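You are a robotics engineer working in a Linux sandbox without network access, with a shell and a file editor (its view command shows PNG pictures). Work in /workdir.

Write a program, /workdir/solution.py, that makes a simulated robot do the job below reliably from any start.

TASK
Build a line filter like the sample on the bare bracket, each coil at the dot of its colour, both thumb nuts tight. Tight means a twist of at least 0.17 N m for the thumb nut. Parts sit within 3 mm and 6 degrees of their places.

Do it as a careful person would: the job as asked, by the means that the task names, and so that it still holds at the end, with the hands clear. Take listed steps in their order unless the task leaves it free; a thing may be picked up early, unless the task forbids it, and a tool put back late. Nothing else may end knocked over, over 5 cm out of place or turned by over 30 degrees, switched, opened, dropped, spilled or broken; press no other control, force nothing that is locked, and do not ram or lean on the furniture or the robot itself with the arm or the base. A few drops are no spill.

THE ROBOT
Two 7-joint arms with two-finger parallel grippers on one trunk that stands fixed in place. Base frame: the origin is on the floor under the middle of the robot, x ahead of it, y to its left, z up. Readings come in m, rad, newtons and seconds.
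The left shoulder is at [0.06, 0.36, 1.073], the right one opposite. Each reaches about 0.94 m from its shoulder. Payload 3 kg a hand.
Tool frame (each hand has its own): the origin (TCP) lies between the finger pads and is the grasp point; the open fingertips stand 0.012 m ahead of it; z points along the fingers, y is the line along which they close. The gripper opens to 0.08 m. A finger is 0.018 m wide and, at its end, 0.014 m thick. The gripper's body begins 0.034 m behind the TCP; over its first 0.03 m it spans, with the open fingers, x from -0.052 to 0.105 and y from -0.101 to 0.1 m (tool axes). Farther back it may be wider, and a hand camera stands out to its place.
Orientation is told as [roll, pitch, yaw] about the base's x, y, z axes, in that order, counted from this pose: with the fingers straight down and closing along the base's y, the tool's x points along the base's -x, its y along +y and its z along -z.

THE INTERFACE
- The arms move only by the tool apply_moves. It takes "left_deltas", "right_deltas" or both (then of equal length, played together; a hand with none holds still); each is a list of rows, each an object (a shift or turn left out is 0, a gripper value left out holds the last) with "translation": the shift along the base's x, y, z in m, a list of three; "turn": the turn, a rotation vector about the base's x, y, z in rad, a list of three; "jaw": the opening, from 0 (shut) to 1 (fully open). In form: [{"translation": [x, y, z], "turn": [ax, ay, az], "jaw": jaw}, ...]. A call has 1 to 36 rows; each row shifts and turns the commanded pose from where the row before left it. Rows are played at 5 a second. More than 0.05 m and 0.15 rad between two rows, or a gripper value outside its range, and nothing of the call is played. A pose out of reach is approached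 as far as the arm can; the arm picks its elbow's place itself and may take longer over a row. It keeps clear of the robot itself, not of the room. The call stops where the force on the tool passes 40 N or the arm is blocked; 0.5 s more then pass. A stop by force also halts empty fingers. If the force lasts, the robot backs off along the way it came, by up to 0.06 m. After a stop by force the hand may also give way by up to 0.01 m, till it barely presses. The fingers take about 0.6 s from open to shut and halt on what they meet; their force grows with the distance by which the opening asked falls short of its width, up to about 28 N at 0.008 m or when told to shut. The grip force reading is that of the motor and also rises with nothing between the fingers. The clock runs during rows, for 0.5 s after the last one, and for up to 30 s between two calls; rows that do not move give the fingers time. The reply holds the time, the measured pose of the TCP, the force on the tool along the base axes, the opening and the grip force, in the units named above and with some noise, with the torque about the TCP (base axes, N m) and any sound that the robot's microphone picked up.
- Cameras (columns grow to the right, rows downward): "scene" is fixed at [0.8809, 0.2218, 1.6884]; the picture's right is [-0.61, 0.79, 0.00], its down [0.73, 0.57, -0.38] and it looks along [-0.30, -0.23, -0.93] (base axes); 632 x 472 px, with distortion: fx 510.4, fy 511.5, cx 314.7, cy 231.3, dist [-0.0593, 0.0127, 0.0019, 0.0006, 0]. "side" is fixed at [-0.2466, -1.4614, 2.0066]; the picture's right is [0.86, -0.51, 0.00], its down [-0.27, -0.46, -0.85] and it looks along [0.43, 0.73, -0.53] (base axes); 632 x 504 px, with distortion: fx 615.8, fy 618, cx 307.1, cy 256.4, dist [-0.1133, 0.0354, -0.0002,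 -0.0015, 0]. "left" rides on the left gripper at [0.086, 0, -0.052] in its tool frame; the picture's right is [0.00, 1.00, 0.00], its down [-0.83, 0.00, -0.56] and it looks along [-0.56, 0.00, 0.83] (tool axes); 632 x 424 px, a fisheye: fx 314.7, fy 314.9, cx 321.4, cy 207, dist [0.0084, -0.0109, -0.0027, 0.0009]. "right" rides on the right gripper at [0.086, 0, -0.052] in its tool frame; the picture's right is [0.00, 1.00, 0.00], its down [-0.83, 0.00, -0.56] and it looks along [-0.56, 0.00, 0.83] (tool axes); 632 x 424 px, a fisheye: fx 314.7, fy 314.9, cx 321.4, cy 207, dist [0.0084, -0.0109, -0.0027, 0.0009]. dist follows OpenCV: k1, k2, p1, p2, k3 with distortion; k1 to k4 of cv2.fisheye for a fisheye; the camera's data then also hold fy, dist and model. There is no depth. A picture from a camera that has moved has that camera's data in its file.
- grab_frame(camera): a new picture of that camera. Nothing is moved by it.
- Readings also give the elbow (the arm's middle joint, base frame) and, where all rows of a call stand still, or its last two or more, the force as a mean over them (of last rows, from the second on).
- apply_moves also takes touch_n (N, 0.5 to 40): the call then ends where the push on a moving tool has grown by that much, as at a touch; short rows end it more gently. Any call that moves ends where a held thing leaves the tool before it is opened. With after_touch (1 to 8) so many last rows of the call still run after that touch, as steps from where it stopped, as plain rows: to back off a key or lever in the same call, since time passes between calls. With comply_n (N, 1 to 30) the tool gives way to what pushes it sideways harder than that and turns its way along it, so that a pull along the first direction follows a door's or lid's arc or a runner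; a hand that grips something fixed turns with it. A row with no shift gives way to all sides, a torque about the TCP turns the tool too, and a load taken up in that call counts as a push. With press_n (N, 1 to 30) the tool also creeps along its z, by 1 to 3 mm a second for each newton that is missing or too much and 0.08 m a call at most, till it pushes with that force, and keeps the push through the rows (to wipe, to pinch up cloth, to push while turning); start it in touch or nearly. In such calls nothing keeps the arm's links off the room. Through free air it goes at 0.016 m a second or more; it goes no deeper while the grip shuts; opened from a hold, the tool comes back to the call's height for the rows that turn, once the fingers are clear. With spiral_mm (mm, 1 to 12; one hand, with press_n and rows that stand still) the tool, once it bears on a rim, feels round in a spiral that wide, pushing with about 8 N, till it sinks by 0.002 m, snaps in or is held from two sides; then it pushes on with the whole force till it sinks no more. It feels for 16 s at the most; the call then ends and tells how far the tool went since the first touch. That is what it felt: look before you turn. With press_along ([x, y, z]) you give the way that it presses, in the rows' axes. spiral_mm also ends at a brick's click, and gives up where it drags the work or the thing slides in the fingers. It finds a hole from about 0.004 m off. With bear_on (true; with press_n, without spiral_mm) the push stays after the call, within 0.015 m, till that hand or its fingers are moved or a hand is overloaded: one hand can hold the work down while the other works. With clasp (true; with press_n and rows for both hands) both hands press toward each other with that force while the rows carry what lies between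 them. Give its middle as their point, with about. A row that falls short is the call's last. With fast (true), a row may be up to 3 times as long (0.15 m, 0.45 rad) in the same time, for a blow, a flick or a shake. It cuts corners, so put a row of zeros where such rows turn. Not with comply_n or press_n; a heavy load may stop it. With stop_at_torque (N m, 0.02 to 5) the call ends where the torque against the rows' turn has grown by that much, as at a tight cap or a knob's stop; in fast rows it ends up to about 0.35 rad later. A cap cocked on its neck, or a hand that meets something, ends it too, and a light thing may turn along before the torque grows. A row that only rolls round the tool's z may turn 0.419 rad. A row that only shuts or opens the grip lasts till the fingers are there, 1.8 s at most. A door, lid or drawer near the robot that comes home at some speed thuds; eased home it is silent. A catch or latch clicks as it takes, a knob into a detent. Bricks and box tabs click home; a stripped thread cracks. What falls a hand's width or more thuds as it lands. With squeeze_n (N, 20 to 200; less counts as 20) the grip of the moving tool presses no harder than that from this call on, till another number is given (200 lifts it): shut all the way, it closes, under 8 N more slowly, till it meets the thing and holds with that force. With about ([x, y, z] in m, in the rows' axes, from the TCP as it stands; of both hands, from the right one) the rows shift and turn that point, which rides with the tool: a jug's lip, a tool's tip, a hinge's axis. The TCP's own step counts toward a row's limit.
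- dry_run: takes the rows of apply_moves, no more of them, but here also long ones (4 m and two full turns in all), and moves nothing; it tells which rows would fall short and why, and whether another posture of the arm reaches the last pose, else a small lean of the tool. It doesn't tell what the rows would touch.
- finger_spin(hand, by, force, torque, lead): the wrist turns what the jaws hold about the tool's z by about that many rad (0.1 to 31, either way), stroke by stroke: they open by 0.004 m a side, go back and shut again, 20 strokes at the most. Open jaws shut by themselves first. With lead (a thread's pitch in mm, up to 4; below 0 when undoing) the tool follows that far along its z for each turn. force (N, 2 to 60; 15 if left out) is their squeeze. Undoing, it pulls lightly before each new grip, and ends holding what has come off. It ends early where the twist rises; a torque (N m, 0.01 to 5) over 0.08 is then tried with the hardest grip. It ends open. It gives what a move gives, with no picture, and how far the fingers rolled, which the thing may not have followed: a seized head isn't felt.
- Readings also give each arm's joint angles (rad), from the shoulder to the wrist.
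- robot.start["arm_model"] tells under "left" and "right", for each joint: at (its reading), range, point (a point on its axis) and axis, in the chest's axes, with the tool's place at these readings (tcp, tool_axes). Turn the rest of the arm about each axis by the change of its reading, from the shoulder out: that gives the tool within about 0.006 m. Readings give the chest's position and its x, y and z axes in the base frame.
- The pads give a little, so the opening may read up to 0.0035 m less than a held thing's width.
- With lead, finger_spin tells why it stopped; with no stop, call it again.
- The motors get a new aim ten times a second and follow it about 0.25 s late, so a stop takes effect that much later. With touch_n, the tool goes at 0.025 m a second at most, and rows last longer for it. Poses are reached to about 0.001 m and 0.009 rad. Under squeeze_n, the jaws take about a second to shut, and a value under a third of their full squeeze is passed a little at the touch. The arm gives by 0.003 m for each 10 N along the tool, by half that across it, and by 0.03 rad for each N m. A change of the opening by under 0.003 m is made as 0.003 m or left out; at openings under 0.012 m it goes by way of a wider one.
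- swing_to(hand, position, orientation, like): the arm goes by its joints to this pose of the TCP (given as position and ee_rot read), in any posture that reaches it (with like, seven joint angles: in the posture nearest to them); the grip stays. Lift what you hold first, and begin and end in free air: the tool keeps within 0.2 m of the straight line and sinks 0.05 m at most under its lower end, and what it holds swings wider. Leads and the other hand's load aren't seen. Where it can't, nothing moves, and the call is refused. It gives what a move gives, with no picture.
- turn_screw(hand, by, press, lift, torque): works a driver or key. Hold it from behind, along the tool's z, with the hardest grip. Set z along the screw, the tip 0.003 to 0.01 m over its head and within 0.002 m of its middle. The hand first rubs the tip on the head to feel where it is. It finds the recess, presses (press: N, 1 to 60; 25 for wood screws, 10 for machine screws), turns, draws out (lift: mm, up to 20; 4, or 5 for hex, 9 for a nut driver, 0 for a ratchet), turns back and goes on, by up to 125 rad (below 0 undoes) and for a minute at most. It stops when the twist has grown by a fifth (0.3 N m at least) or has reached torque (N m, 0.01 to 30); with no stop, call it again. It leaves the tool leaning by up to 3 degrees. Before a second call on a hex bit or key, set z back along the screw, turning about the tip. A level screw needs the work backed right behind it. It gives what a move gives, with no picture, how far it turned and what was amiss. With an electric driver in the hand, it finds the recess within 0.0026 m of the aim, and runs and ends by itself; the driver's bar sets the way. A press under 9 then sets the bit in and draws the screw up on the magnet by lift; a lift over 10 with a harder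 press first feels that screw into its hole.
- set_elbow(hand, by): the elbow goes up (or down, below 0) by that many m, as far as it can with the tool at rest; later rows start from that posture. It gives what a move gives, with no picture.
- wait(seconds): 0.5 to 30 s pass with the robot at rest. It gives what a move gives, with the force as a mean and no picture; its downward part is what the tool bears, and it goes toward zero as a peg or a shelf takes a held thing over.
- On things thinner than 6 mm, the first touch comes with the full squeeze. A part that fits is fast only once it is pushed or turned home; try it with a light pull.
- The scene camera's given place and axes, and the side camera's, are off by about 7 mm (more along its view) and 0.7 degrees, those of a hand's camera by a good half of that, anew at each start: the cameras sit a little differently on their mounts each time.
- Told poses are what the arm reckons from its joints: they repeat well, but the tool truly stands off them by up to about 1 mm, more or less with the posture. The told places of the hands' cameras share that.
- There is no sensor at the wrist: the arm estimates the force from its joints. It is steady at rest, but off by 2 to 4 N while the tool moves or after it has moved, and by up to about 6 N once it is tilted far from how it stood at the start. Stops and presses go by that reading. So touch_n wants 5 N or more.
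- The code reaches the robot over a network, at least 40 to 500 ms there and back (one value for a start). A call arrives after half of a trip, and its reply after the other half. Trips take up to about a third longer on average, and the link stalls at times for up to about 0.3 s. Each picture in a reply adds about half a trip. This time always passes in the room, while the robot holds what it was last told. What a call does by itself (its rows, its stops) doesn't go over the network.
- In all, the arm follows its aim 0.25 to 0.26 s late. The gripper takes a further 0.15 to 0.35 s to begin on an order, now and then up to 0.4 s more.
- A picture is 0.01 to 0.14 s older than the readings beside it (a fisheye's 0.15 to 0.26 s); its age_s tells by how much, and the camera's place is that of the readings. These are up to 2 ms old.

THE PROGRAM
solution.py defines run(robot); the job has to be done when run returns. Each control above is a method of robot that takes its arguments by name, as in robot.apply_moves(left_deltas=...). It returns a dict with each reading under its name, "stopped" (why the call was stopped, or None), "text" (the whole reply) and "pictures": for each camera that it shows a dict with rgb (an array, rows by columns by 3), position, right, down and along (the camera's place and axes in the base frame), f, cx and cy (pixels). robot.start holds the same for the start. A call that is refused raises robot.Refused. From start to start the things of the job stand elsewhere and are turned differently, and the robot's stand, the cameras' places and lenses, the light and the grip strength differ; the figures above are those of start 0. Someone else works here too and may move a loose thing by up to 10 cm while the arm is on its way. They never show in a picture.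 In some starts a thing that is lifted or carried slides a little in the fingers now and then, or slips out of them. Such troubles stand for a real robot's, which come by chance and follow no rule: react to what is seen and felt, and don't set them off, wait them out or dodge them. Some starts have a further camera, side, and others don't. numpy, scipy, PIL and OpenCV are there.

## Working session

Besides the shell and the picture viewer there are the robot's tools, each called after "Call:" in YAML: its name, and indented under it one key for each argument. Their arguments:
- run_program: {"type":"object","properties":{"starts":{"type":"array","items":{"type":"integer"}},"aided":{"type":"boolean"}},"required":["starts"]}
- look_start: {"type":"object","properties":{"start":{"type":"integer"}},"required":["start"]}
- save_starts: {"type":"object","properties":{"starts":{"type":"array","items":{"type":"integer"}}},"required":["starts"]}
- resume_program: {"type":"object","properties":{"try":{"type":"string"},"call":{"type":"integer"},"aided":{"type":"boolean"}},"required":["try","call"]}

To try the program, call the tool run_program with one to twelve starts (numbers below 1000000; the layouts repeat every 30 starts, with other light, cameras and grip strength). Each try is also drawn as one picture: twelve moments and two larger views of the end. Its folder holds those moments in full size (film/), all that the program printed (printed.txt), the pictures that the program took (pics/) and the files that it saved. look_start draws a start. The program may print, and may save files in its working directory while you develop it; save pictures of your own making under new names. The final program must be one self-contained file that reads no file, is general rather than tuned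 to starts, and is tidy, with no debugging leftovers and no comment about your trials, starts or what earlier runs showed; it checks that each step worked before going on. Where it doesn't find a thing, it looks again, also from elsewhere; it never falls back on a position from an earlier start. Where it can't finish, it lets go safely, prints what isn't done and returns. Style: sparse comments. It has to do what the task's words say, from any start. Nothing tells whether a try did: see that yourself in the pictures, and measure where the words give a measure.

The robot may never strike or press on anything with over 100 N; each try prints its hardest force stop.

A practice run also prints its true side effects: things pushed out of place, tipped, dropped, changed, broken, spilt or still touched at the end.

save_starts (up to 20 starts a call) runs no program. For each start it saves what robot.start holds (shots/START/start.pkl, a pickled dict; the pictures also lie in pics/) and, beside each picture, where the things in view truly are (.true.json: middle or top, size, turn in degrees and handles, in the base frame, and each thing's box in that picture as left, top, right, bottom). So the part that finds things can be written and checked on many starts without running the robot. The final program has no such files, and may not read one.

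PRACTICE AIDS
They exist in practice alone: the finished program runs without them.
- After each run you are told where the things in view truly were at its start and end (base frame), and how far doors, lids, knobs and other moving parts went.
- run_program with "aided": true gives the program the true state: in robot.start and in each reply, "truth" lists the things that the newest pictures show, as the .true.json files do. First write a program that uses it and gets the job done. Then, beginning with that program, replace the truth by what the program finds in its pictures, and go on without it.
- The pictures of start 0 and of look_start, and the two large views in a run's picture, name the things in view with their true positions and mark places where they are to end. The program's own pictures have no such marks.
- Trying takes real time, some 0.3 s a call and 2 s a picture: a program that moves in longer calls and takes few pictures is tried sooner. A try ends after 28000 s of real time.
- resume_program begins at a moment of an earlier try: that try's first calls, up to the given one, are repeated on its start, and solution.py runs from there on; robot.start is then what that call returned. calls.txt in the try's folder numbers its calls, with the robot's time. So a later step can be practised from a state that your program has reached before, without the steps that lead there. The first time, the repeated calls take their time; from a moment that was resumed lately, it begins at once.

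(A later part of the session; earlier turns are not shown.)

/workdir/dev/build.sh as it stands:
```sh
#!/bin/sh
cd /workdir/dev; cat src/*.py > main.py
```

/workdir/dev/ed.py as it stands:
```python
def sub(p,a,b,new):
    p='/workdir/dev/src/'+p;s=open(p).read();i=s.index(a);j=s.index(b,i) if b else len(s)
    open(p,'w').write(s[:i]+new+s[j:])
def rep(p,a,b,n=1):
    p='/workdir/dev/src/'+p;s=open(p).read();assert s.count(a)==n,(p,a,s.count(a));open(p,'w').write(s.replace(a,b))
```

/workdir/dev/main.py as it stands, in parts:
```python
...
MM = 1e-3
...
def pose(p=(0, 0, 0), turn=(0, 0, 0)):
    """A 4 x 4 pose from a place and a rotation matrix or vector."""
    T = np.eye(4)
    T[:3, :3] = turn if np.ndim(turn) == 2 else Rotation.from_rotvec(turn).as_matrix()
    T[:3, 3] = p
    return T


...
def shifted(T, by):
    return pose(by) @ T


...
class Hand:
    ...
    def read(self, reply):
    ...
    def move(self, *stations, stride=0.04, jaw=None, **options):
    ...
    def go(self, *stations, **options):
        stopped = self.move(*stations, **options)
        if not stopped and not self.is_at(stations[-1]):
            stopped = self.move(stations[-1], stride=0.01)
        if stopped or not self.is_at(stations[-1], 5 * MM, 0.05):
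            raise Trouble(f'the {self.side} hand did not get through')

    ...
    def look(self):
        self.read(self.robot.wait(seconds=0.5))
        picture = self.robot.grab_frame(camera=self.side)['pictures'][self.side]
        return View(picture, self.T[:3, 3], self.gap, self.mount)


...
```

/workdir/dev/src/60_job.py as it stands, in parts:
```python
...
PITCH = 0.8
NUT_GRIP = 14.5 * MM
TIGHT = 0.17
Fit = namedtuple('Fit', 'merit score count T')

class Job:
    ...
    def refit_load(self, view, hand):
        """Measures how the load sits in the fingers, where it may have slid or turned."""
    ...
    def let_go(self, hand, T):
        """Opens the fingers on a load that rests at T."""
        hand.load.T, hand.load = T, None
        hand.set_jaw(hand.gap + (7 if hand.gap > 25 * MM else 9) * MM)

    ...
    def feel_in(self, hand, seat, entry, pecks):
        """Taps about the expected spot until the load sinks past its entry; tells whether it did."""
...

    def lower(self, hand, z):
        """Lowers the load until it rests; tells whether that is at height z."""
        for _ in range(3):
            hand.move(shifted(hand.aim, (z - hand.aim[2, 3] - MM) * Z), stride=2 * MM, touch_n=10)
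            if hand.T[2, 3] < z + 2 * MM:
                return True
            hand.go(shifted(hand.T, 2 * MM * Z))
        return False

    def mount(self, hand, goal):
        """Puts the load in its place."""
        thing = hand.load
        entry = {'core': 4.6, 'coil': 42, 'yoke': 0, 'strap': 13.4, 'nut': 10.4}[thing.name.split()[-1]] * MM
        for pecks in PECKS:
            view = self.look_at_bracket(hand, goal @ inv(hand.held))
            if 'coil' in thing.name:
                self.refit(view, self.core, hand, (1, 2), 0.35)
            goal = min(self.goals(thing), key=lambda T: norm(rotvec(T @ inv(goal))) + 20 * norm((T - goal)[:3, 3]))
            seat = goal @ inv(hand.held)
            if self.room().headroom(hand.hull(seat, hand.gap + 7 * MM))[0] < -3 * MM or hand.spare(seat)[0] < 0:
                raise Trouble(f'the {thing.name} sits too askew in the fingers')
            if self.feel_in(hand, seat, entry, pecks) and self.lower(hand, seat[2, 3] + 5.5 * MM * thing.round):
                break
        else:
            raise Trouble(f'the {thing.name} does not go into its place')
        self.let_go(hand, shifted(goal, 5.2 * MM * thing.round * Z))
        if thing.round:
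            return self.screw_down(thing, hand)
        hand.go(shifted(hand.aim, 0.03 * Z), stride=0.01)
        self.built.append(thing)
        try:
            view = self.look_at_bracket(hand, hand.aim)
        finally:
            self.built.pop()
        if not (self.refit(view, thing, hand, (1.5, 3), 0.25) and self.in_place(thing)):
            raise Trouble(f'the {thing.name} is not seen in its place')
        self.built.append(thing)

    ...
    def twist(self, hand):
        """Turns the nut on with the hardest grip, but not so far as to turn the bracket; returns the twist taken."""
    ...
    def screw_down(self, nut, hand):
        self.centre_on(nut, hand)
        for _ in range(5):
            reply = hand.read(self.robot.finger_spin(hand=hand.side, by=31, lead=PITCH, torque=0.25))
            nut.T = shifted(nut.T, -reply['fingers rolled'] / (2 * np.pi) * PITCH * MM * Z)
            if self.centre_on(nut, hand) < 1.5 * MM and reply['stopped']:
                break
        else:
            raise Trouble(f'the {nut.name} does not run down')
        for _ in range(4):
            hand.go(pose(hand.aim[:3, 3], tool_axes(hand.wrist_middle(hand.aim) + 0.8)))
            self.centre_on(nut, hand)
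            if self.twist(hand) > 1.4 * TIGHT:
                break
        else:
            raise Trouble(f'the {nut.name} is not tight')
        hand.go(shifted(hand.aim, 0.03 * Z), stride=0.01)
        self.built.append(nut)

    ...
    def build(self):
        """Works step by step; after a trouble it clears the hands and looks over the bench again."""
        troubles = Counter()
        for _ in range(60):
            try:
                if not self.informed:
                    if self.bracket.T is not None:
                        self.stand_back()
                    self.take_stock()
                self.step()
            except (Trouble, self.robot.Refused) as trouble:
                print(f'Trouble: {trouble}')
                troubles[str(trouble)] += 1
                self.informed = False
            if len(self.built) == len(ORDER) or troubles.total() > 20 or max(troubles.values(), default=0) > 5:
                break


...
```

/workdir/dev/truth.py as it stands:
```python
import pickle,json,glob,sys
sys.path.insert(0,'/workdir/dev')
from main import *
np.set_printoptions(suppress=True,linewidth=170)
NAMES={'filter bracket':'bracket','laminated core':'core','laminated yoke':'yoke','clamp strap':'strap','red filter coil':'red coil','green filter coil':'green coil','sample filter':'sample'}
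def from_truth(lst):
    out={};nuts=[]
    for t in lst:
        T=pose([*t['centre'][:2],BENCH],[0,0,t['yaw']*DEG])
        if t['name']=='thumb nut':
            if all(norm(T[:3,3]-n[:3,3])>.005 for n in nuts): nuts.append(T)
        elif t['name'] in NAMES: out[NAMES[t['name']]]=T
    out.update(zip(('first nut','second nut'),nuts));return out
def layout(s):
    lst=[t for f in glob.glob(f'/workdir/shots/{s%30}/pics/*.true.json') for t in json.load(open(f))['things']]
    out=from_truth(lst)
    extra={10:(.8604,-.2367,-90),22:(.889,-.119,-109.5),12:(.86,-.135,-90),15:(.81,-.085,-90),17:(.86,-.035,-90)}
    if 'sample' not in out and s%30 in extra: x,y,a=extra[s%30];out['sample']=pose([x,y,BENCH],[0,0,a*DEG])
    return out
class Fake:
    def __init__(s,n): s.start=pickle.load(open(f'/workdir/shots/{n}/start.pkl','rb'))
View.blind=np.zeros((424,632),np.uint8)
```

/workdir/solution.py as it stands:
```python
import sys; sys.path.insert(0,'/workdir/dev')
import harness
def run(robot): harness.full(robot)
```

```bash
cd /workdir/dev; grep -A8 -m1 'PICK green coil' ../runs/034_start313/trace.txt | cut -c1-330; echo; grep -A12 -m1 'PICK strap' ../runs/034_start325/trace.txt | cut -c1-330; echo; grep -A22 -m1 'PICK green coil' ../runs/034_start300/trace.txt | cut -c1-200;  echo; grep -A16 -m1 'PICK green coil' ../runs/034_start301/trace.txt | cut -c1-200; echo; grep -A16 -m1 'PICK red coil' ../runs/034_start325/trace.txt | cut -c1-200
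```

```text
[71 146s] PICK green coil left cost 0.0 at [ 0.  0. 40.] w 0.04 lean 0 tilt 0 open 52 from [0.823 0.343 0.759]
[74 154s]   #14 refit green coil True [ 0.1 -0.4 -0.3][-0.   0.  -0.3] [  0.71 193.  ] 
[78 160s] TROUBLE the fingers got no good hold on the green coil
[109 217s] LOCATE True 16s cpu [(True, np.float64(0.759)), (True, np.float64(0.7601))] -1.0 sample:[860, -34, 760] bracket:[719, 211, 759] green coil:[883, 418, 760] first nut:[761, -20, 760] second nut:[674, -2, 760] strap:[865, 235, 759] yoke:[755, -98, 760]
[109 217s] PICK green coil left cost 2.8 at [-12.   0.  36.] w 0.04 lean 5 tilt 4 open 55 from [0.883 0.418 0.76 ]
[112 245s]   #23 refit green coil True [-0.4 -0.6 -0.6][ 0.   0.  -0.1] [  0.79 191.  ] 
[117 254s]   gap 0.04
[120 259s]   #24 load [ 0.7 -0.6 -0.8] [ 1.1  0.2 -0.4] [  0.84 180.  ]
[120 259s]   #24 refit bracket True [-0.2  0.4 -0.2][ 0. -0. -0.] [  0.82 264.  ] 

[26 47s] PICK strap left cost 6.6 at [26. -0. 16.] w 0.029 lean 20 tilt 2 open 80 from [0.856 0.06  0.76 ]
[30 82s]   #8 refit strap True [ 0.5  0.7 -0.1][-0.  -0.  -0.1] [  0.69 160.  ] 
[34 89s] TROUBLE the fingers got no good hold on the strap
[64 147s] LOCATE True 109s cpu [(True, np.float64(0.7599)), (True, np.float64(0.7599))] -1.0 sample:[852, -165, 760] bracket:[730, 110, 760] red coil:[737, -29, 760] green coil:[769, 264, 760] first nut:[724, -113, 760] second nut:[743, -197, 760] core:[694, 286, 760] strap:[796, 32, 760] yoke:[829, 186, 760]
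[64 147s] PICK core left cost 0.8 at [-23.   0.  52.] w 0.022 lean 0 tilt 0 open 34 from [0.694 0.286 0.76 ]
[67 184s]   #17 refit core True [0.1 0.2 0.1][-0.  -0.  -0.1] [  0.63 206.  ] 
[72 192s]   gap 0.0218
[75 197s]   #18 load [-0.2  0.1  0.3] [-0.1 -0.5  0.1] [  0.77 147.  ]
[75 197s]   #18 refit bracket True [-0.5  0.7 -0.7][-0.   0.  -0.1] [  0.82 277.  ] 
[77 202s]     feel_in free [0.7 0.4 6.3]
[81 207s]     feel_in free [-0.3 -0.   0.6]
[82 208s]     lower free [0.  0.  0.5]
[87 214s]   #19 refit bracket True [0.3 0.  0.1][-0.  0.  0.] [  0.83 269.  ] 

[77 178s] PICK green coil left cost 0.0 at [ 0.  0. 40.] w 0.04 lean 0 tilt 0 open 52 from [0.669 0.342 0.76 ]
[81 190s]   #14 refit green coil True [-0.1  0.  -0.1][ 0.   0.  -0.4] [  0.8 193. ] 
[86 201s]   gap 0.0397
[89 206s]   #15 load [ 0.1  0.2 -0.6] [-0.3  0.1 -0.1] [  0.78 171.  ]
[89 206s]   #15 refit bracket True [-0.6  0.1 -0.3][-0.   0.  -0.1] [  0.66 340.  ] 
[89 206s]   #15 refit core True [ 0.3 -1.2  0.1][-0.  -0.   2.2] [  0.55 191.  ] inB [ 0.3 -0.5 16.3][-0.  -0.   1.2]
[91 212s]     feel_in free [ 0.1  0.7 43.6]
[97 220s]     feel_in free [-0.1  0.2 38.1]
[98 226s]     lower stop [0.  0.  2.1]
[100 228s]     lower free [0. 0. 2.]
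[102 231s]     lower stop [0.  0.  2.1]
[106 236s]   #16 load [ 0.3 -0.1  1.9] [ 0.1  0.  -0.1] [  0.77 171.  ]
[106 236s]   #16 refit bracket True [ 0.1  0.2 -0.1][-0.  0.  0.] [  0.65 345.  ] 
[106 236s]   #16 refit core True [-0.5 -0.3 -0. ][-0.  -0.   0.1] [  0.52 183.  ] inB [-0.2 -0.8 16.3][-0.  -0.   1.3]
[108 242s]     feel_in free [-0.5  0.1 44.5]
[111 246s]     feel_in free [ 0.1 -0.1 37.2]
[112 251s]     lower free [0.  0.  0.6]
[117 257s]   #17 refit bracket True [0.1 0.  0.1][-0.   0.   0.1] [  0.58 287.  ] 
[117 257s]   #17 refit green coil True [-0.5  0.2  0.1][ 0. -0.  0.] [  0.82 155.  ] inB [24.3 -0.4 30.4][   0.     0.  -178.7]
[117 257s] PICK yoke left cost 0.0 at [-0. -0. 13.] w 0.022 lean 0 tilt 0 open 34 from [0.796 0.232 0.76 ]
[120 265s]   #18 refit yoke True [-0.  -0.3 -0.5][ 0.   0.  -0.1] [  0.67 110.  ] 
[125 275s]   gap 0.0217
[128 280s]   #19 load [-0.1  0.   0.1] [-0.1  0.1 -0.1] [ 0.64 67.  ]

[71 148s] PICK green coil left cost 0.0 at [ 0.  0. 40.] w 0.04 lean 0 tilt 0 open 52 from [0.719 0.378 0.76 ]
[74 155s]   #14 refit green coil True [ 0.6 -0.3 -0.1][-0.   0.  -0.2] [  0.75 191.  ] 
[79 163s]   gap 0.04
[82 168s]   #15 load [ 0.3 -0.  -0.7] [0.1 0.2 0.1] [  0.78 171.  ]
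[82 168s]   #15 refit bracket True [-0.4 -0.2 -0.4][-0.  -0.   0.1] [  0.85 184.  ] 
[82 168s]   #15 refit core True [ 0.3  0.5 -0. ][ 0.  -0.  -1.1] [  0.54 189.  ] inB [-0.2  0.2 16.1][ 0.  -0.  -0.9]
[84 173s]     feel_in free [ 1.1  1.2 43.8]
[90 179s]     feel_in free [ 0.2  0.5 37.5]
[91 184s]     lower stop [0.  0.  4.8]
[93 186s]     lower stop [0.  0.  4.7]
[95 188s]     lower stop [0.  0.  4.6]
[99 192s]   #16 load [-0.3 -0.1  9.3] [ 0.2 -0.5  0.1] [  0.8 171. ]
[99 192s]   #16 refit bracket True [-0.2  0.1  0. ][-0.  -0.   0.1] [  0.84 216.  ] 
[99 192s]   #16 refit core True [ 0.3 -0.  -0.1][-0.  -0.  -0.4] [  0.52 194.  ] inB [ 0.1  0.2 16.1][ 0.  -0.  -1.3]
[101 196s]     feel_in free [ 0.1 -0.1 44.5]
[109 205s]     feel_in free [ 0.2  0.5 38. ]
[110 209s]     lower free [0.  0.  0.7]

[87 214s] PICK red coil left cost 0.2 at [ 0.  0. 40.] w 0.04 lean 0 tilt 0 open 52 from [ 0.737 -0.029  0.76 ]
[90 224s]   #20 refit red coil True [ 0.9 -0.1  0.2][-0.  -0.  -0.2] [  0.78 193.  ] 
[95 232s]   gap 0.0398
[98 237s]   #21 load [-0.2 -0.1  0.1] [ 0.3 -0.2 -0.1] [  0.82 170.  ]
[98 237s]   #21 refit bracket True [ 0.2 -0.2  0.1][-0.  0.  0.] [  0.82 281.  ] 
[98 237s]   #21 refit core True [-0. -0. -0.][-0. -0. -0.] [  0.48 303.  ] inB [-0.3 -0.1 16.1][-0.  -0.  -0.2]
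[100 242s]     feel_in free [ 0.1  0.5 43.6]
[106 249s]     feel_in free [-0.  -0.1 37.9]
[107 253s]     lower free [0.  0.  2.5]
[109 255s]     lower free [0.  0.  2.4]
[111 258s]     lower free [0.  0.  2.2]
[113 261s]    OFF None [ -0.9   0.2 -10.6] [ 0.001 -0.001 -0.   ] spare [0.0417 2.3219] q [0.363, 0.885, 0.087, 1.166, -0.084, 1.089, -1.286] F [0.5, 0.0, -2.0]
[116 263s]   #22 load [ 1.6 -0.2  2.1] [0.2 1.8 0.1] [  0.82 169.  ]
[116 263s]   #22 refit bracket True [-1.9  1.7 -0.2][-0.   0.   1.4] [  0.81 302.  ] 
[116 263s]   #22 refit core True [ 1.4 -0.4  0.1][-0.  -0.   1.6] [  0.45 296.  ] inB [ 1.1 -0.4 16.2][-0.  -0.   1.4]
[118 268s]     feel_in free [ 0.5  0.1 44.7]
[122 272s]     feel_in free [ 0.1  0.1 37.6]
```

```bash
cd /workdir/dev; python3 - <<'E'
from ed import *
sub('60_job.py',"    def lower(self, hand, z):","    def mount(self, hand, goal):",'''    def lower(self, hand, rest):
        """Lowers the load until it stops; tells whether it has come down to the pose rest."""
        def excess():
            return (hand.T @ hand.held - rest)[2, 3]

        for _ in range(3):
            hand.move(shifted(hand.aim, -(excess() + MM) * Z), stride=2 * MM, touch_n=10)
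            if excess() > 2 * MM:
                self.refit_load(hand.look(), hand)
            if excess() < 2 * MM:
                return True
            hand.go(shifted(hand.T, 2 * MM * Z))
        return False

''')
rep('60_job.py',"""            if self.feel_in(hand, seat, entry, pecks) and self.lower(hand, seat[2, 3] + 5.5 * MM * thing.round):
                break
""","""            rest = shifted(goal, NUT_TRAVEL * thing.round * Z)
            if self.feel_in(hand, seat, entry, pecks) and self.lower(hand, rest):
                break
""")
rep('60_job.py',"self.let_go(hand, shifted(goal, 5.2 * MM * thing.round * Z))","self.let_go(hand, rest)")
rep('60_job.py',"NUT_GRIP = 14.5 * MM\n","NUT_GRIP = 14.5 * MM\nNUT_TRAVEL = 5.4 * MM\n")
rep('60_job.py',"""        for _ in range(4):
            hand.go(pose(hand.aim""","""        for margin in (1.4, 1.3, 1.2, 1.1):
            hand.go(pose(hand.aim""")
rep('60_job.py',"self.twist(hand) > 1.4 * TIGHT","self.twist(hand) > margin * TIGHT")
rep('60_job.py',"except (Trouble, self.robot.Refused) as trouble:","except (Trouble, self.robot.Refused, ValueError) as trouble:")
E
sh build.sh; grep -n "L\['z'\]" wrap.py; sed -n '/def mount/,/def centre_on/p' src/60_job.py; cat harness.py
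```

```text
73:        L=f.f_locals;S=L['seat'][:3,3] if 'seat' in L else L['tool'][:3,3] if 'tool' in L else np.r_[h.T[:2,3],L['z']];note('   ',f.f_code.co_name,'stop' if s else 'free',((h.T[:3,3]-S)*1e3).round(1))
    def mount(self, hand, goal):
        """Puts the load in its place."""
        thing = hand.load
        entry = {'core': 4.6, 'coil': 42, 'yoke': 0, 'strap': 13.4, 'nut': 10.4}[thing.name.split()[-1]] * MM
        for pecks in PECKS:
            view = self.look_at_bracket(hand, goal @ inv(hand.held))
            if 'coil' in thing.name:
                self.refit(view, self.core, hand, (1, 2), 0.35)
            goal = min(self.goals(thing), key=lambda T: norm(rotvec(T @ inv(goal))) + 20 * norm((T - goal)[:3, 3]))
            seat = goal @ inv(hand.held)
            if self.room().headroom(hand.hull(seat, hand.gap + 7 * MM))[0] < -3 * MM or hand.spare(seat)[0] < 0:
                raise Trouble(f'the {thing.name} sits too askew in the fingers')
            rest = shifted(goal, NUT_TRAVEL * thing.round * Z)
            if self.feel_in(hand, seat, entry, pecks) and self.lower(hand, rest):
                break
        else:
            raise Trouble(f'the {thing.name} does not go into its place')
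        self.let_go(hand, rest)
        if thing.round:
            return self.screw_down(thing, hand)
        hand.go(shifted(hand.aim, 0.03 * Z), stride=0.01)
        self.built.append(thing)
        try:
            view = self.look_at_bracket(hand, hand.aim)
        finally:
            self.built.pop()
        if not (self.refit(view, thing, hand, (1.5, 3), 0.25) and self.in_place(thing)):
            raise Trouble(f'the {thing.name} is not seen in its place')
        self.built.append(thing)

    def centre_on(self, nut, hand):
"""dev: fault injection keyed by start number. 3000+: tip all things first; 4020+ (layout=(s-4020)%30): drop over the assembly"""
import re,os
from wrap import *
import wrap
S=int(re.search(r'start(\d+)',os.getcwd())[1]);rng=np.random.default_rng(S)
class Done(BaseException): pass
def tip_to(j,th,rest):
    room=j.room(th);G=j.grips_for(th,room)
    onward=grips_on(th,shifted(rest,[.7,0,BENCH]),j.hands,[0,-.5,.5])
    w=best_layover(th,ways_down(th,G,rest),onward,rest,j.free_spots(th,th.T,room)[:60],room)
    if w.grip: note('INJECT tip',th.name,rest[2,:3].round());j.relay(th,w)
    else: note('INJECT none',th.name)
    return w.grip
if 3000<=S<4020:
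    @around(Job,'fetch_ahead')
    def _(old,j,t,e):
        todo=STATE.setdefault('todo',[n for n in ORDER if n!='green coil'])
        if not todo: return old(j,t,e)
        while todo:
            n=todo.pop();th=j.things[n];k=len(todo)
            if th.T is None or th.uprightness(th.T)<.9: continue
            rest=th.rests[1+(S+k)%(len(th.rests)-1)]
            if n=='core' and S%3==0: rest=th.rests[1]
            if rest[2,2]<-.9 and n!='strap': tip_to(j,th,th.rests[2 if th.round else 1])
            tip_to(j,th,rest)
        for n in ORDER:
            if j.things[n].last is not None: j.things[n].T=None
        raise Trouble('INJECTED')
if S>=3000 and S<9000:
    @around(Job,'screw_down')
    def _(old,j,nut,h):
        note('left',j.centre_on(nut,h));h.go(shifted(h.aim,.03*Z),stride=.01);j.built.append(nut)
if 4020<=S<6000:
    @around(Job,'mount')
    def _(old,j,h,goal):
        th=h.load;k=ORDER.index(th.name);done=STATE.setdefault('dropped',set())
        if k<(0,1,3,4,5,5)[S%6] or k in done: return old(j,h,goal)
        done.add(k);STATE['since']=0
        T=goal@inv(h.held);T=shifted(T,[*rng.normal(0,.022,2),0])
        T=shifted(T,(j.clear_height(h,T,h.gap,j.room())-T[2,3])*Z)
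        way=(T-h.aim)[:3,3]*[1,1,0];way*=.05/norm(way)
        j.travel(h,shifted(T,-way));h.load=None
        h.move(shifted(T,way),stride=.025,jaw=h.gap+.012)
        note('INJECT drop',th.name);raise Trouble('INJECTED')
    @around(Job,'take_stock')
    def _(old,j):
        STATE['since']=STATE.get('since',0)+1
        if STATE['since']>STATE.get('patience',2): raise Done()
        return old(j)
if 6000<=S<8000:
    @around(Job,'mount')
    def _(old,j,h,goal):
        th=h.load;done=STATE.setdefault('dropped',[])
        if done.count(th.name)<(2 if th.round else 1) and (th.round or rng.random()<.6):
            STATE['drop']=True
        done.append(th.name)
        return old(j,h,goal)
    @around(Hand,'play')
    def _(old,h,rows,**k):
        if STATE.get('drop') and h.load and len(rows)>4:
            STATE['drop']=False;n=rng.integers(min(4,len(rows)-2),len(rows)+1);rows=rows[:n];rows[max(0,n-4)]['jaw']=min(1,(h.gap+.01)/.08)
            th,h.load=h.load,None;old(h,rows);th.last=h.T[:3,3];note('INJECT drop',th.name,h.T[:3,3].round(3));STATE['k']=STATE.get('k',0)+1;raise Trouble(f'INJECTED {STATE["k"]}')
        return old(h,rows,**k)
if 8000<=S<9000:
    @around(Job,'mount')
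    def _(old,j,h,goal):
        th=h.load;done=STATE.setdefault('dropped',[])
        if th.name not in('strap','first nut') or th.name in done: return old(j,h,goal)
        done.append(th.name)
        far=np.sign(j.bracket.T[0,1]);T=shifted(goal@inv(h.held),j.bracket.T[:3,1]*far*(.036 if th.round else .05)+j.bracket.T[:3,0]*rng.uniform(-.02,.02))
        T=shifted(T,(j.clear_height(h,T,h.gap,j.room())-T[2,3])*Z);j.travel(h,T);h.load=None;h.set_jaw(h.gap+.01)
        note('INJECT drop',th.name);raise Trouble('INJECTED '+th.name)
@around(Job,'locate')
def _(old,j,o):
    r=old(j,o);seen={}
    for e in LOG[-8:]:
        for t in e['truth'] or []:
            if t['name'] in NAMES or t['name']=='thumb nut': seen[t['name'],tuple(t['centre'])]=t
    for t in seen.values():
        if t.get('tilt',0)>3 or t['foot_top_z'][0]>.762 and not any(norm(apply(b.T,b.middle)-t['centre'])<.004 for b in j.built): note('   TRUTH',t['name'],t['centre'],t['yaw'],t.get('tilt'),t['foot_top_z'])
    checkpoint(j,str(STATE['robot'].n+STATE.get('n0',0)))
    return r
def full(robot):
    try: wrap.full(robot)
    except Done: pass
```

```bash
cd /workdir/dev; sed -i "s/np.r_\[h.T\[:2,3\],L\['z'\]\]/(L['rest']@inv(h.held))[:3,3]/" wrap.py; cat > unused.py <<'E'
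import ast,collections,re
src=open('main.py').read();t=ast.parse(src)
words=collections.Counter(re.findall(r'\w+',src))
for n in ast.walk(t):
    names=[]
    if isinstance(n,(ast.FunctionDef,ast.ClassDef)): names=[n.name]
    elif isinstance(n,ast.Name) and isinstance(n.ctx,ast.Store): names=[n.id]
    elif isinstance(n,ast.Attribute) and isinstance(n.ctx,ast.Store): names=[n.attr]
    elif isinstance(n,ast.alias): names=[n.asname or n.name]
    for k in names:
        if words[k]<2: print('unused',k,getattr(n,'lineno',0))
for f in ast.walk(t):
    if isinstance(f,ast.FunctionDef):
        st={n.id for n in ast.walk(f) if isinstance(n,ast.Name) and isinstance(n.ctx,ast.Store)}|{a.arg for a in f.args.args}
        ld={n.id for n in ast.walk(f) if isinstance(n,ast.Name) and isinstance(n.ctx,ast.Load)}
        if st-ld-{'_','self'}: print(f.name,st-ld-{'_','self'})
print([i+1 for i,l in enumerate(src.split('\n')) if len(l)>120],len(src.split('\n')))
E
python3 unused.py; grep -n '#' main.py | grep -v -- '-----'; grep -n 'open(\|pickle\|truth\|print(' main.py; export OMP_NUM_THREADS=1; timeout 500 python3 t36.py '[0,10,22]' 2>&1 | tail -n 5 | cut -c1-300
```

```text
[] 1833
1315:            self.built.pop()  # it lies loose on the core and may have been jolted
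1817:                print(f'Trouble: {trouble}')
1830:        print(f'The hands could not be parked: {trouble}')
1832:    print('Not mounted: ' + ', '.join(missing) if missing else 'The filter is built and both nuts are tight.')
0   str:l4 9s
10   DRAG(sec,r,c9.3,L25,[-0.03   0.052  0.   ]) sec:r4 RELAY(sec) RELAY(sec) 51s
22   str:l6 RELAY(str) str:l4 RELAY(sec) 23s
```

```bash
cd /workdir/dev; cp -r src src_old8; cp main.py ../solution.py
```

```text
(no output)
```

Call:
run_program:
  starts: [400,401,402,405,406,408,409,410,411,414,416,418]

```text
start 400: the program ran to its end; ended at 1177 s after 477 calls; force stops 0; side effects: none; picture: runs/035_start400/film.png
truly, at the start (base frame, m): filter bracket middle [0.773, 0.008, 0.81], turned -83.0 degrees; laminated core middle [0.676, 0.201, 0.788], turned 84.0 degrees; laminated yoke middle [0.799, -0.119, 0.767], turned 142.0 degrees; clamp strap middle [0.755, 0.215, 0.764], turned -98.0 degrees; red filter coil middle [0.712, -0.118, 0.78], turned -71.0 degrees; green filter coil middle [0.835, 0.199, 0.78], turned -148.0 degrees; thumb nut middle [0.692, -0.209, 0.766], turned 20.0 degrees; thumb nut middle [0.879, -0.1, 0.766], turned -63.0 degrees
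truly, at the end (base frame, m): filter bracket middle [0.773, 0.007, 0.81], turned -82.0 degrees; laminated core middle [0.773, 0.007, 0.804], turned 98.0 degrees; laminated yoke middle [0.773, 0.007, 0.839], turned -82.0 degrees; clamp strap middle [0.773, 0.006, 0.845], turned -82.0 degrees; red filter coil middle [0.77, 0.031, 0.81], turned -82.0 degrees; green filter coil middle [0.776, -0.017, 0.81], turned 98.0 degrees; thumb nut middle [0.78, -0.043, 0.856], turned 37.0 degrees; thumb nut middle [0.879, -0.1, 0.766], turned -63.0 degrees
Trouble: no hand can get at the second nut
Trouble: no hand can get at the second nut
Trouble: no hand can get at the second nut
Trouble: no hand can get at the second nut
Trouble: no hand can get at the second nut
Trouble: no hand can get at the second nut
Not mounted: second nut

start 401: the program ran to its end; ended at 951 s after 340 calls; force stops 0; side effects: none; picture: runs/035_start401/film.png
truly, at the start (base frame, m): filter bracket middle [0.671, 0.179, 0.81], turned -92.0 degrees; laminated core middle [0.671, 0.388, 0.788], turned 101.0 degrees; laminated yoke middle [0.683, 0.037, 0.767], turned 13.0 degrees; clamp strap middle [0.776, 0.339, 0.764], turned -93.0 degrees; red filter coil middle [0.613, -0.025, 0.78], turned 141.0 degrees; green filter coil middle [0.77, 0.238, 0.78], turned -67.0 degrees; thumb nut middle [0.794, 0.057, 0.766], turned 84.0 degrees; thumb nut middle [0.693, -0.049, 0.766], turned -24.0 degrees; sample filter middle [0.803, -0.054, 0.827], turned -86.0 degrees; flat screwdriver middle [0.983, -0.07, 0.772], turned 5.0 degrees; mobile phone middle [0.962, -0.256, 0.765], turned -71.0 degrees; hard disk middle [0.95, 0.045, 0.773], turned -84.0 degrees
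truly, at the end (base frame, m): filter bracket middle [0.668, 0.179, 0.81], turned -92.0 degrees; laminated core middle [0.667, 0.178, 0.804], turned 88.0 degrees; laminated yoke middle [0.669, 0.179, 0.839], turned 88.0 degrees; clamp strap middle [0.669, 0.179, 0.845], turned -92.0 degrees; red filter coil middle [0.668, 0.202, 0.81], turned 88.0 degrees; green filter coil middle [0.667, 0.154, 0.81], turned 88.0 degrees; thumb nut middle [0.666, 0.128, 0.856], turned 23.0 degrees; thumb nut middle [0.67, 0.229, 0.856], turned -63.0 degrees
Trouble: the first nut slipped out of the fingers
The filter is built and both nuts are tight.

start 402: the program ran to its end; ended at 1334 s after 634 calls; force stops 0; side effects: none; picture: runs/035_start402/film.png
truly, at the start (base frame, m): filter bracket middle [0.72, 0.114, 0.81], turned -87.0 degrees; laminated core middle [0.757, 0.372, 0.788], turned -142.0 degrees; laminated yoke middle [0.826, 0.046, 0.767], turned 79.0 degrees; clamp strap middle [0.837, 0.166, 0.764], turned 76.0 degrees; red filter coil middle [0.71, -0.035, 0.78], turned -74.0 degrees; green filter coil middle [0.8, 0.303, 0.78], turned -129.0 degrees; thumb nut middle [0.719, -0.152, 0.766], turned 178.0 degrees; thumb nut middle [0.702, -0.086, 0.766], turned 176.0 degrees
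truly, at the end (base frame, m): filter bracket middle [0.719, 0.114, 0.81], turned -86.0 degrees; laminated core middle [0.718, 0.113, 0.804], turned -86.0 degrees; laminated yoke middle [0.72, 0.114, 0.839], turned -86.0 degrees; clamp strap middle [0.72, 0.114, 0.845], turned 94.0 degrees; red filter coil middle [0.717, 0.137, 0.81], turned -86.0 degrees; green filter coil middle [0.721, 0.089, 0.81], turned 94.0 degrees; thumb nut middle [0.722, 0.063, 0.856], turned -139.0 degrees; thumb nut middle [0.715, 0.165, 0.856], turned 79.0 degrees
Trouble: the green coil slipped out of the fingers
Trouble: the yoke slipped out of the fingers
Trouble: the yoke slipped out of the fingers
Trouble: the strap slipped out of the fingers
The filter is built and both nuts are tight.

start 405: the program ran to its end; ended at 719 s after 292 calls; force stops 0; side effects: none; picture: runs/035_start405/film.png
truly, at the start (base frame, m): filter bracket middle [0.676, 0.213, 0.81], turned -77.0 degrees; laminated core middle [0.813, 0.32, 0.788], turned -105.0 degrees; laminated yoke middle [0.721, 0.038, 0.767], turned -83.0 degrees; clamp strap middle [0.768, 0.152, 0.764], turned -90.0 degrees; red filter coil middle [0.626, 0.05, 0.78], turned -65.0 degrees; green filter coil middle [0.683, 0.341, 0.78], turned 111.0 degrees; thumb nut middle [0.639, -0.039, 0.766], turned 25.0 degrees; thumb nut middle [0.715, -0.036, 0.766], turned -139.0 degrees; sample filter middle [0.799, -0.037, 0.827], turned -94.0 degrees
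truly, at the end (base frame, m): filter bracket middle [0.674, 0.212, 0.81], turned -77.0 degrees; laminated core middle [0.674, 0.212, 0.804], turned -77.0 degrees; laminated yoke middle [0.674, 0.212, 0.839], turned 103.0 degrees; clamp strap middle [0.674, 0.212, 0.845], turned -77.0 degrees; red filter coil middle [0.669, 0.235, 0.81], turned -77.0 degrees; green filter coil middle [0.68, 0.189, 0.81], turned 103.0 degrees; thumb nut middle [0.686, 0.162, 0.856], turned -60.0 degrees; thumb nut middle [0.663, 0.261, 0.856], turned -139.0 degrees
The filter is built and both nuts are tight.

start 406: the program ran to its end; ended at 840 s after 281 calls; force stops 0; side effects: none; picture: runs/035_start406/film.png
truly, at the start (base frame, m): filter bracket middle [0.686, 0.102, 0.81], turned 98.0 degrees; laminated core middle [0.798, -0.013, 0.788], turned 73.0 degrees; laminated yoke middle [0.741, -0.037, 0.767], turned -96.0 degrees; clamp strap middle [0.813, 0.128, 0.764], turned -79.0 degrees; red filter coil middle [0.647, -0.026, 0.78], turned -53.0 degrees; green filter coil middle [0.646, 0.365, 0.78], turned 147.0 degrees; thumb nut middle [0.651, -0.103, 0.766], turned -104.0 degrees; thumb nut middle [0.677, -0.157, 0.766], turned -88.0 degrees; sample filter middle [0.803, -0.162, 0.827], turned -87.0 degrees
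truly, at the end (base frame, m): filter bracket middle [0.684, 0.102, 0.81], turned 99.0 degrees; laminated core middle [0.684, 0.102, 0.804], turned 99.0 degrees; laminated yoke middle [0.684, 0.102, 0.839], turned -81.0 degrees; clamp strap middle [0.684, 0.103, 0.845], turned -81.0 degrees; red filter coil middle [0.688, 0.078, 0.81], turned 99.0 degrees; green filter coil middle [0.681, 0.126, 0.81], turned 99.0 degrees; thumb nut middle [0.692, 0.052, 0.856], turned -140.0 degrees; thumb nut middle [0.677, 0.153, 0.856], turned -33.0 degrees
The filter is built and both nuts are tight.

start 408: the program ran to its end; ended at 809 s after 274 calls; force stops 0; side effects: none; picture: runs/035_start408/film.png
truly, at the start (base frame, m): filter bracket middle [0.614, 0.089, 0.81], turned -82.0 degrees; laminated core middle [0.642, 0.237, 0.788], turned -11.0 degrees; laminated yoke middle [0.759, -0.063, 0.767], turned -68.0 degrees; clamp strap middle [0.742, 0.035, 0.764], turned 142.0 degrees; red filter coil middle [0.619, -0.093, 0.78], turned 120.0 degrees; green filter coil middle [0.754, 0.139, 0.78], turned -1.0 degrees; thumb nut middle [0.641, -0.179, 0.766], turned 37.0 degrees; thumb nut middle [0.567, -0.212, 0.766], turned -59.0 degrees; sample filter middle [0.747, -0.21, 0.827], turned -94.0 degrees; choke core middle [0.856, 0.153, 0.778], turned -125.0 degrees; copper coil middle [0.852, 0.14, 0.778], turned -125.0 degrees; copper coil middle [0.866, 0.161, 0.778], turned -125.0 degrees; steel yoke middle [0.881, 0.135, 0.778], turned -125.0 degrees; copper coil middle [0.865, 0.071, 0.778], turned -70.0 degrees; choke core middle [0.865, 0.058, 0.778], turned -70.0 degrees; pliers middle [0.904, 0.272, 0.768], turned -15.0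 degrees
truly, at the end (base frame, m): filter bracket middle [0.615, 0.089, 0.81], turned -82.0 degrees; laminated core middle [0.614, 0.088, 0.804], turned -82.0 degrees; laminated yoke middle [0.615, 0.088, 0.839], turned 98.0 degrees; clamp strap middle [0.615, 0.088, 0.845], turned 98.0 degrees; red filter coil middle [0.612, 0.112, 0.81], turned 98.0 degrees; green filter coil middle [0.618, 0.065, 0.81], turned -82.0 degrees; thumb nut middle [0.622, 0.038, 0.856], turned -130.0 degrees; thumb nut middle [0.608, 0.139, 0.856], turned -100.0 degrees
The filter is built and both nuts are tight.

start 409: the program ran to its end; ended at 882 s after 309 calls; force stops 0; side effects: none; picture: runs/035_start409/film.png
truly, at the start (base frame, m): filter bracket middle [0.666, 0.15, 0.81], turned -96.0 degrees; laminated core middle [0.708, 0.295, 0.788], turned 84.0 degrees; laminated yoke middle [0.796, -0.052, 0.767], turned 167.0 degrees; clamp strap middle [0.796, 0.052, 0.764], turned 30.0 degrees; red filter coil middle [0.715, -0.032, 0.78], turned 135.0 degrees; green filter coil middle [0.767, 0.169, 0.78], turned 106.0 degrees; thumb nut middle [0.652, -0.169, 0.766], turned -88.0 degrees; thumb nut middle [0.665, -0.118, 0.766], turned -16.0 degrees; sample filter middle [0.797, -0.201, 0.827], turned -91.0 degrees; flat screwdriver middle [0.983, -0.17, 0.772], turned 5.0 degrees; hard disk middle [0.95, -0.055, 0.773], turned -84.0 degrees
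truly, at the end (base frame, m): filter bracket middle [0.665, 0.15, 0.81], turned -95.0 degrees; laminated core middle [0.666, 0.15, 0.804], turned 85.0 degrees; laminated yoke middle [0.667, 0.151, 0.839], turned -95.0 degrees; clamp strap middle [0.666, 0.15, 0.845], turned 85.0 degrees; red filter coil middle [0.668, 0.174, 0.81], turned 85.0 degrees; green filter coil middle [0.664, 0.126, 0.81], turned 85.0 degrees; thumb nut middle [0.67, 0.201, 0.856], turned -114.0 degrees; thumb nut middle [0.661, 0.1, 0.856], turned -46.0 degrees
Trouble: the green coil does not lie where and how it was taken to
The filter is built and both nuts are tight.

start 410: the program ran to its end; ended at 729 s after 277 calls; force stops 0; side effects: none; picture: runs/035_start410/film.png
truly, at the start (base frame, m): filter bracket middle [0.682, 0.071, 0.81], turned -85.0 degrees; laminated core middle [0.677, 0.315, 0.788], turned -13.0 degrees; laminated yoke middle [0.695, -0.127, 0.767], turned -58.0 degrees; clamp strap middle [0.791, -0.011, 0.764], turned -113.0 degrees; red filter coil middle [0.628, -0.054, 0.78], turned 45.0 degrees; green filter coil middle [0.774, 0.123, 0.78], turned 165.0 degrees; thumb nut middle [0.617, -0.149, 0.766], turned 16.0 degrees; thumb nut middle [0.703, -0.236, 0.766], turned -120.0 degrees; sample filter middle [0.798, -0.212, 0.827], turned -90.0 degrees; choke core middle [0.906, 0.153, 0.778], turned -125.0 degrees; copper coil middle [0.902, 0.14, 0.778], turned -125.0 degrees; copper coil middle [0.916, 0.161, 0.778], turned -125.0 degrees; pliers middle [0.954, 0.272, 0.768], turned -15.0 degrees
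truly, at the end (base frame, m): filter bracket middle [0.681, 0.071, 0.81], turned -85.0 degrees; laminated core middle [0.681, 0.071, 0.804], turned -85.0 degrees; laminated yoke middle [0.681, 0.071, 0.839], turned -85.0 degrees; clamp strap middle [0.68, 0.071, 0.845], turned -85.0 degrees; red filter coil middle [0.678, 0.094, 0.81], turned 95.0 degrees; green filter coil middle [0.683, 0.047, 0.81], turned -85.0 degrees; thumb nut middle [0.677, 0.122, 0.856], turned 35.0 degrees; thumb nut middle [0.685, 0.02, 0.856], turned 167.0 degrees
The filter is built and both nuts are tight.

start 411: the program ran to its end; ended at 1057 s after 363 calls; force stops 0; side effects: none; picture: runs/035_start411/film.png
truly, at the start (base frame, m): filter bracket middle [0.64, 0.046, 0.81], turned -92.0 degrees; laminated core middle [0.799, -0.021, 0.788], turned -115.0 degrees; laminated yoke middle [0.725, -0.062, 0.767], turned -116.0 degrees; clamp strap middle [0.754, 0.18, 0.764], turned -168.0 degrees; red filter coil middle [0.655, -0.088, 0.78], turned -131.0 degrees; green filter coil middle [0.659, 0.273, 0.78], turned -128.0 degrees; thumb nut middle [0.677, -0.177, 0.766], turned -102.0 degrees; thumb nut middle [0.727, -0.246, 0.766], turned 161.0 degrees; sample filter middle [0.81, -0.185, 0.827], turned -90.0 degrees
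truly, at the end (base frame, m): filter bracket middle [0.639, 0.046, 0.81], turned -91.0 degrees; laminated core middle [0.639, 0.045, 0.804], turned -92.0 degrees; laminated yoke middle [0.639, 0.046, 0.839], turned 89.0 degrees; clamp strap middle [0.639, 0.045, 0.845], turned -91.0 degrees; red filter coil middle [0.64, 0.069, 0.81], turned -92.0 degrees; green filter coil middle [0.638, 0.021, 0.81], turned 88.0 degrees; thumb nut middle [0.638, -0.005, 0.856], turned -174.0 degrees; thumb nut middle [0.64, 0.096, 0.856], turned 26.0 degrees
Trouble: the yoke slipped out of the fingers
Trouble: the first nut slipped out of the fingers
The filter is built and both nuts are tight.

start 414: the program ran to its end; ended at 849 s after 298 calls; force stops 0; side effects: none; picture: runs/035_start414/film.png
truly, at the start (base frame, m): filter bracket middle [0.653, 0.09, 0.81], turned -84.0 degrees; laminated core middle [0.77, 0.105, 0.788], turned -93.0 degrees; laminated yoke middle [0.787, 0.01, 0.767], turned -41.0 degrees; clamp strap middle [0.67, 0.31, 0.764], turned 9.0 degrees; red filter coil middle [0.732, -0.089, 0.78], turned -10.0 degrees; green filter coil middle [0.822, 0.091, 0.78], turned 103.0 degrees; thumb nut middle [0.686, -0.176, 0.766], turned -173.0 degrees; thumb nut middle [0.721, -0.235, 0.766], turned 133.0 degrees; sample filter middle [0.81, -0.185, 0.827], turned -90.0 degrees
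truly, at the end (base frame, m): filter bracket middle [0.652, 0.09, 0.81], turned -84.0 degrees; laminated core middle [0.652, 0.09, 0.804], turned -84.0 degrees; laminated yoke middle [0.652, 0.09, 0.839], turned -84.0 degrees; clamp strap middle [0.652, 0.089, 0.845], turned -83.0 degrees; red filter coil middle [0.649, 0.114, 0.81], turned 96.0 degrees; green filter coil middle [0.654, 0.066, 0.81], turned 96.0 degrees; thumb nut middle [0.658, 0.039, 0.856], turned -33.0 degrees; thumb nut middle [0.646, 0.14, 0.856], turned 25.0 degrees
Trouble: the first nut does not lie where and how it was taken to
The filter is built and both nuts are tight.

start 416: the program ran to its end; ended at 1473 s after 551 calls; force stops 0; side effects: none; picture: runs/035_start416/film.png
truly, at the start (base frame, m): filter bracket middle [0.656, 0.186, 0.81], turned -93.0 degrees; laminated core middle [0.782, 0.304, 0.788], turned 68.0 degrees; laminated yoke middle [0.771, 0.116, 0.767], turned 48.0 degrees; clamp strap middle [0.7, -0.091, 0.764], turned -89.0 degrees; red filter coil middle [0.715, 0.015, 0.78], turned 3.0 degrees; green filter coil middle [0.795, 0.218, 0.78], turned -44.0 degrees; thumb nut middle [0.647, 0.009, 0.766], turned -67.0 degrees; thumb nut middle [0.743, -0.036, 0.766], turned -91.0 degrees; sample filter middle [0.81, -0.035, 0.827], turned -90.0 degrees; copper coil middle [0.902, 0.29, 0.778], turned -125.0 degrees; choke core middle [0.906, 0.303, 0.778], turned -125.0 degrees; copper coil middle [0.916, 0.311, 0.778], turned -125.0 degrees; copper coil middle [0.915, 0.221, 0.778], turned -70.0 degrees; choke core middle [0.915, 0.208, 0.778], turned -70.0 degrees
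truly, at the end (base frame, m): filter bracket middle [0.647, 0.198, 0.81], turned -99.0 degrees; laminated core middle [0.647, 0.198, 0.804], turned 81.0 degrees; laminated yoke middle [0.647, 0.199, 0.839], turned -100.0 degrees; clamp strap middle [0.647, 0.199, 0.845], turned -99.0 degrees; red filter coil middle [0.651, 0.222, 0.81], turned -99.0 degrees; green filter coil middle [0.644, 0.174, 0.81], turned -99.0 degrees; thumb nut middle [0.64, 0.148, 0.856], turned 52.0 degrees; thumb nut middle [0.655, 0.249, 0.856], turned 45.0 degrees
Trouble: the core slipped out of the fingers
Trouble: the core slipped out of the fingers
Trouble: the first nut slipped out of the fingers
Trouble: the first nut does not lie where and how it was taken to
Trouble: the first nut is not seen on its stud
The filter is built and both nuts are tight.

start 418: the program ran to its end; ended at 788 s after 279 calls; force stops 0; side effects: none; picture: runs/035_start418/film.png
truly, at the start (base frame, m): filter bracket middle [0.62, 0.161, 0.81], turned -87.0 degrees; laminated core middle [0.748, 0.042, 0.788], turned 48.0 degrees; laminated yoke middle [0.656, 0.291, 0.767], turned -53.0 degrees; clamp strap middle [0.733, 0.154, 0.764], turned -75.0 degrees; red filter coil middle [0.607, 0.022, 0.78], turned -178.0 degrees; green filter coil middle [0.707, 0.379, 0.78], turned 90.0 degrees; thumb nut middle [0.584, -0.063, 0.766], turned -173.0 degrees; thumb nut middle [0.645, -0.057, 0.766], turned -137.0 degrees; sample filter middle [0.76, -0.085, 0.827], turned -90.0 degrees; choke core middle [0.856, 0.253, 0.778], turned -125.0 degrees; copper coil middle [0.852, 0.24, 0.778], turned -125.0 degrees; copper coil middle [0.866, 0.261, 0.778], turned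 -125.0 degrees
truly, at the end (base frame, m): filter bracket middle [0.619, 0.161, 0.81], turned -87.0 degrees; laminated core middle [0.619, 0.161, 0.804], turned -87.0 degrees; laminated yoke middle [0.62, 0.162, 0.839], turned -87.0 degrees; clamp strap middle [0.619, 0.161, 0.845], turned -87.0 degrees; red filter coil middle [0.619, 0.185, 0.81], turned -87.0 degrees; green filter coil middle [0.621, 0.137, 0.81], turned 93.0 degrees; thumb nut middle [0.622, 0.11, 0.856], turned -116.0 degrees; thumb nut middle [0.616, 0.212, 0.856], turned -110.0 degrees
The filter is built and both nuts are tight.
```

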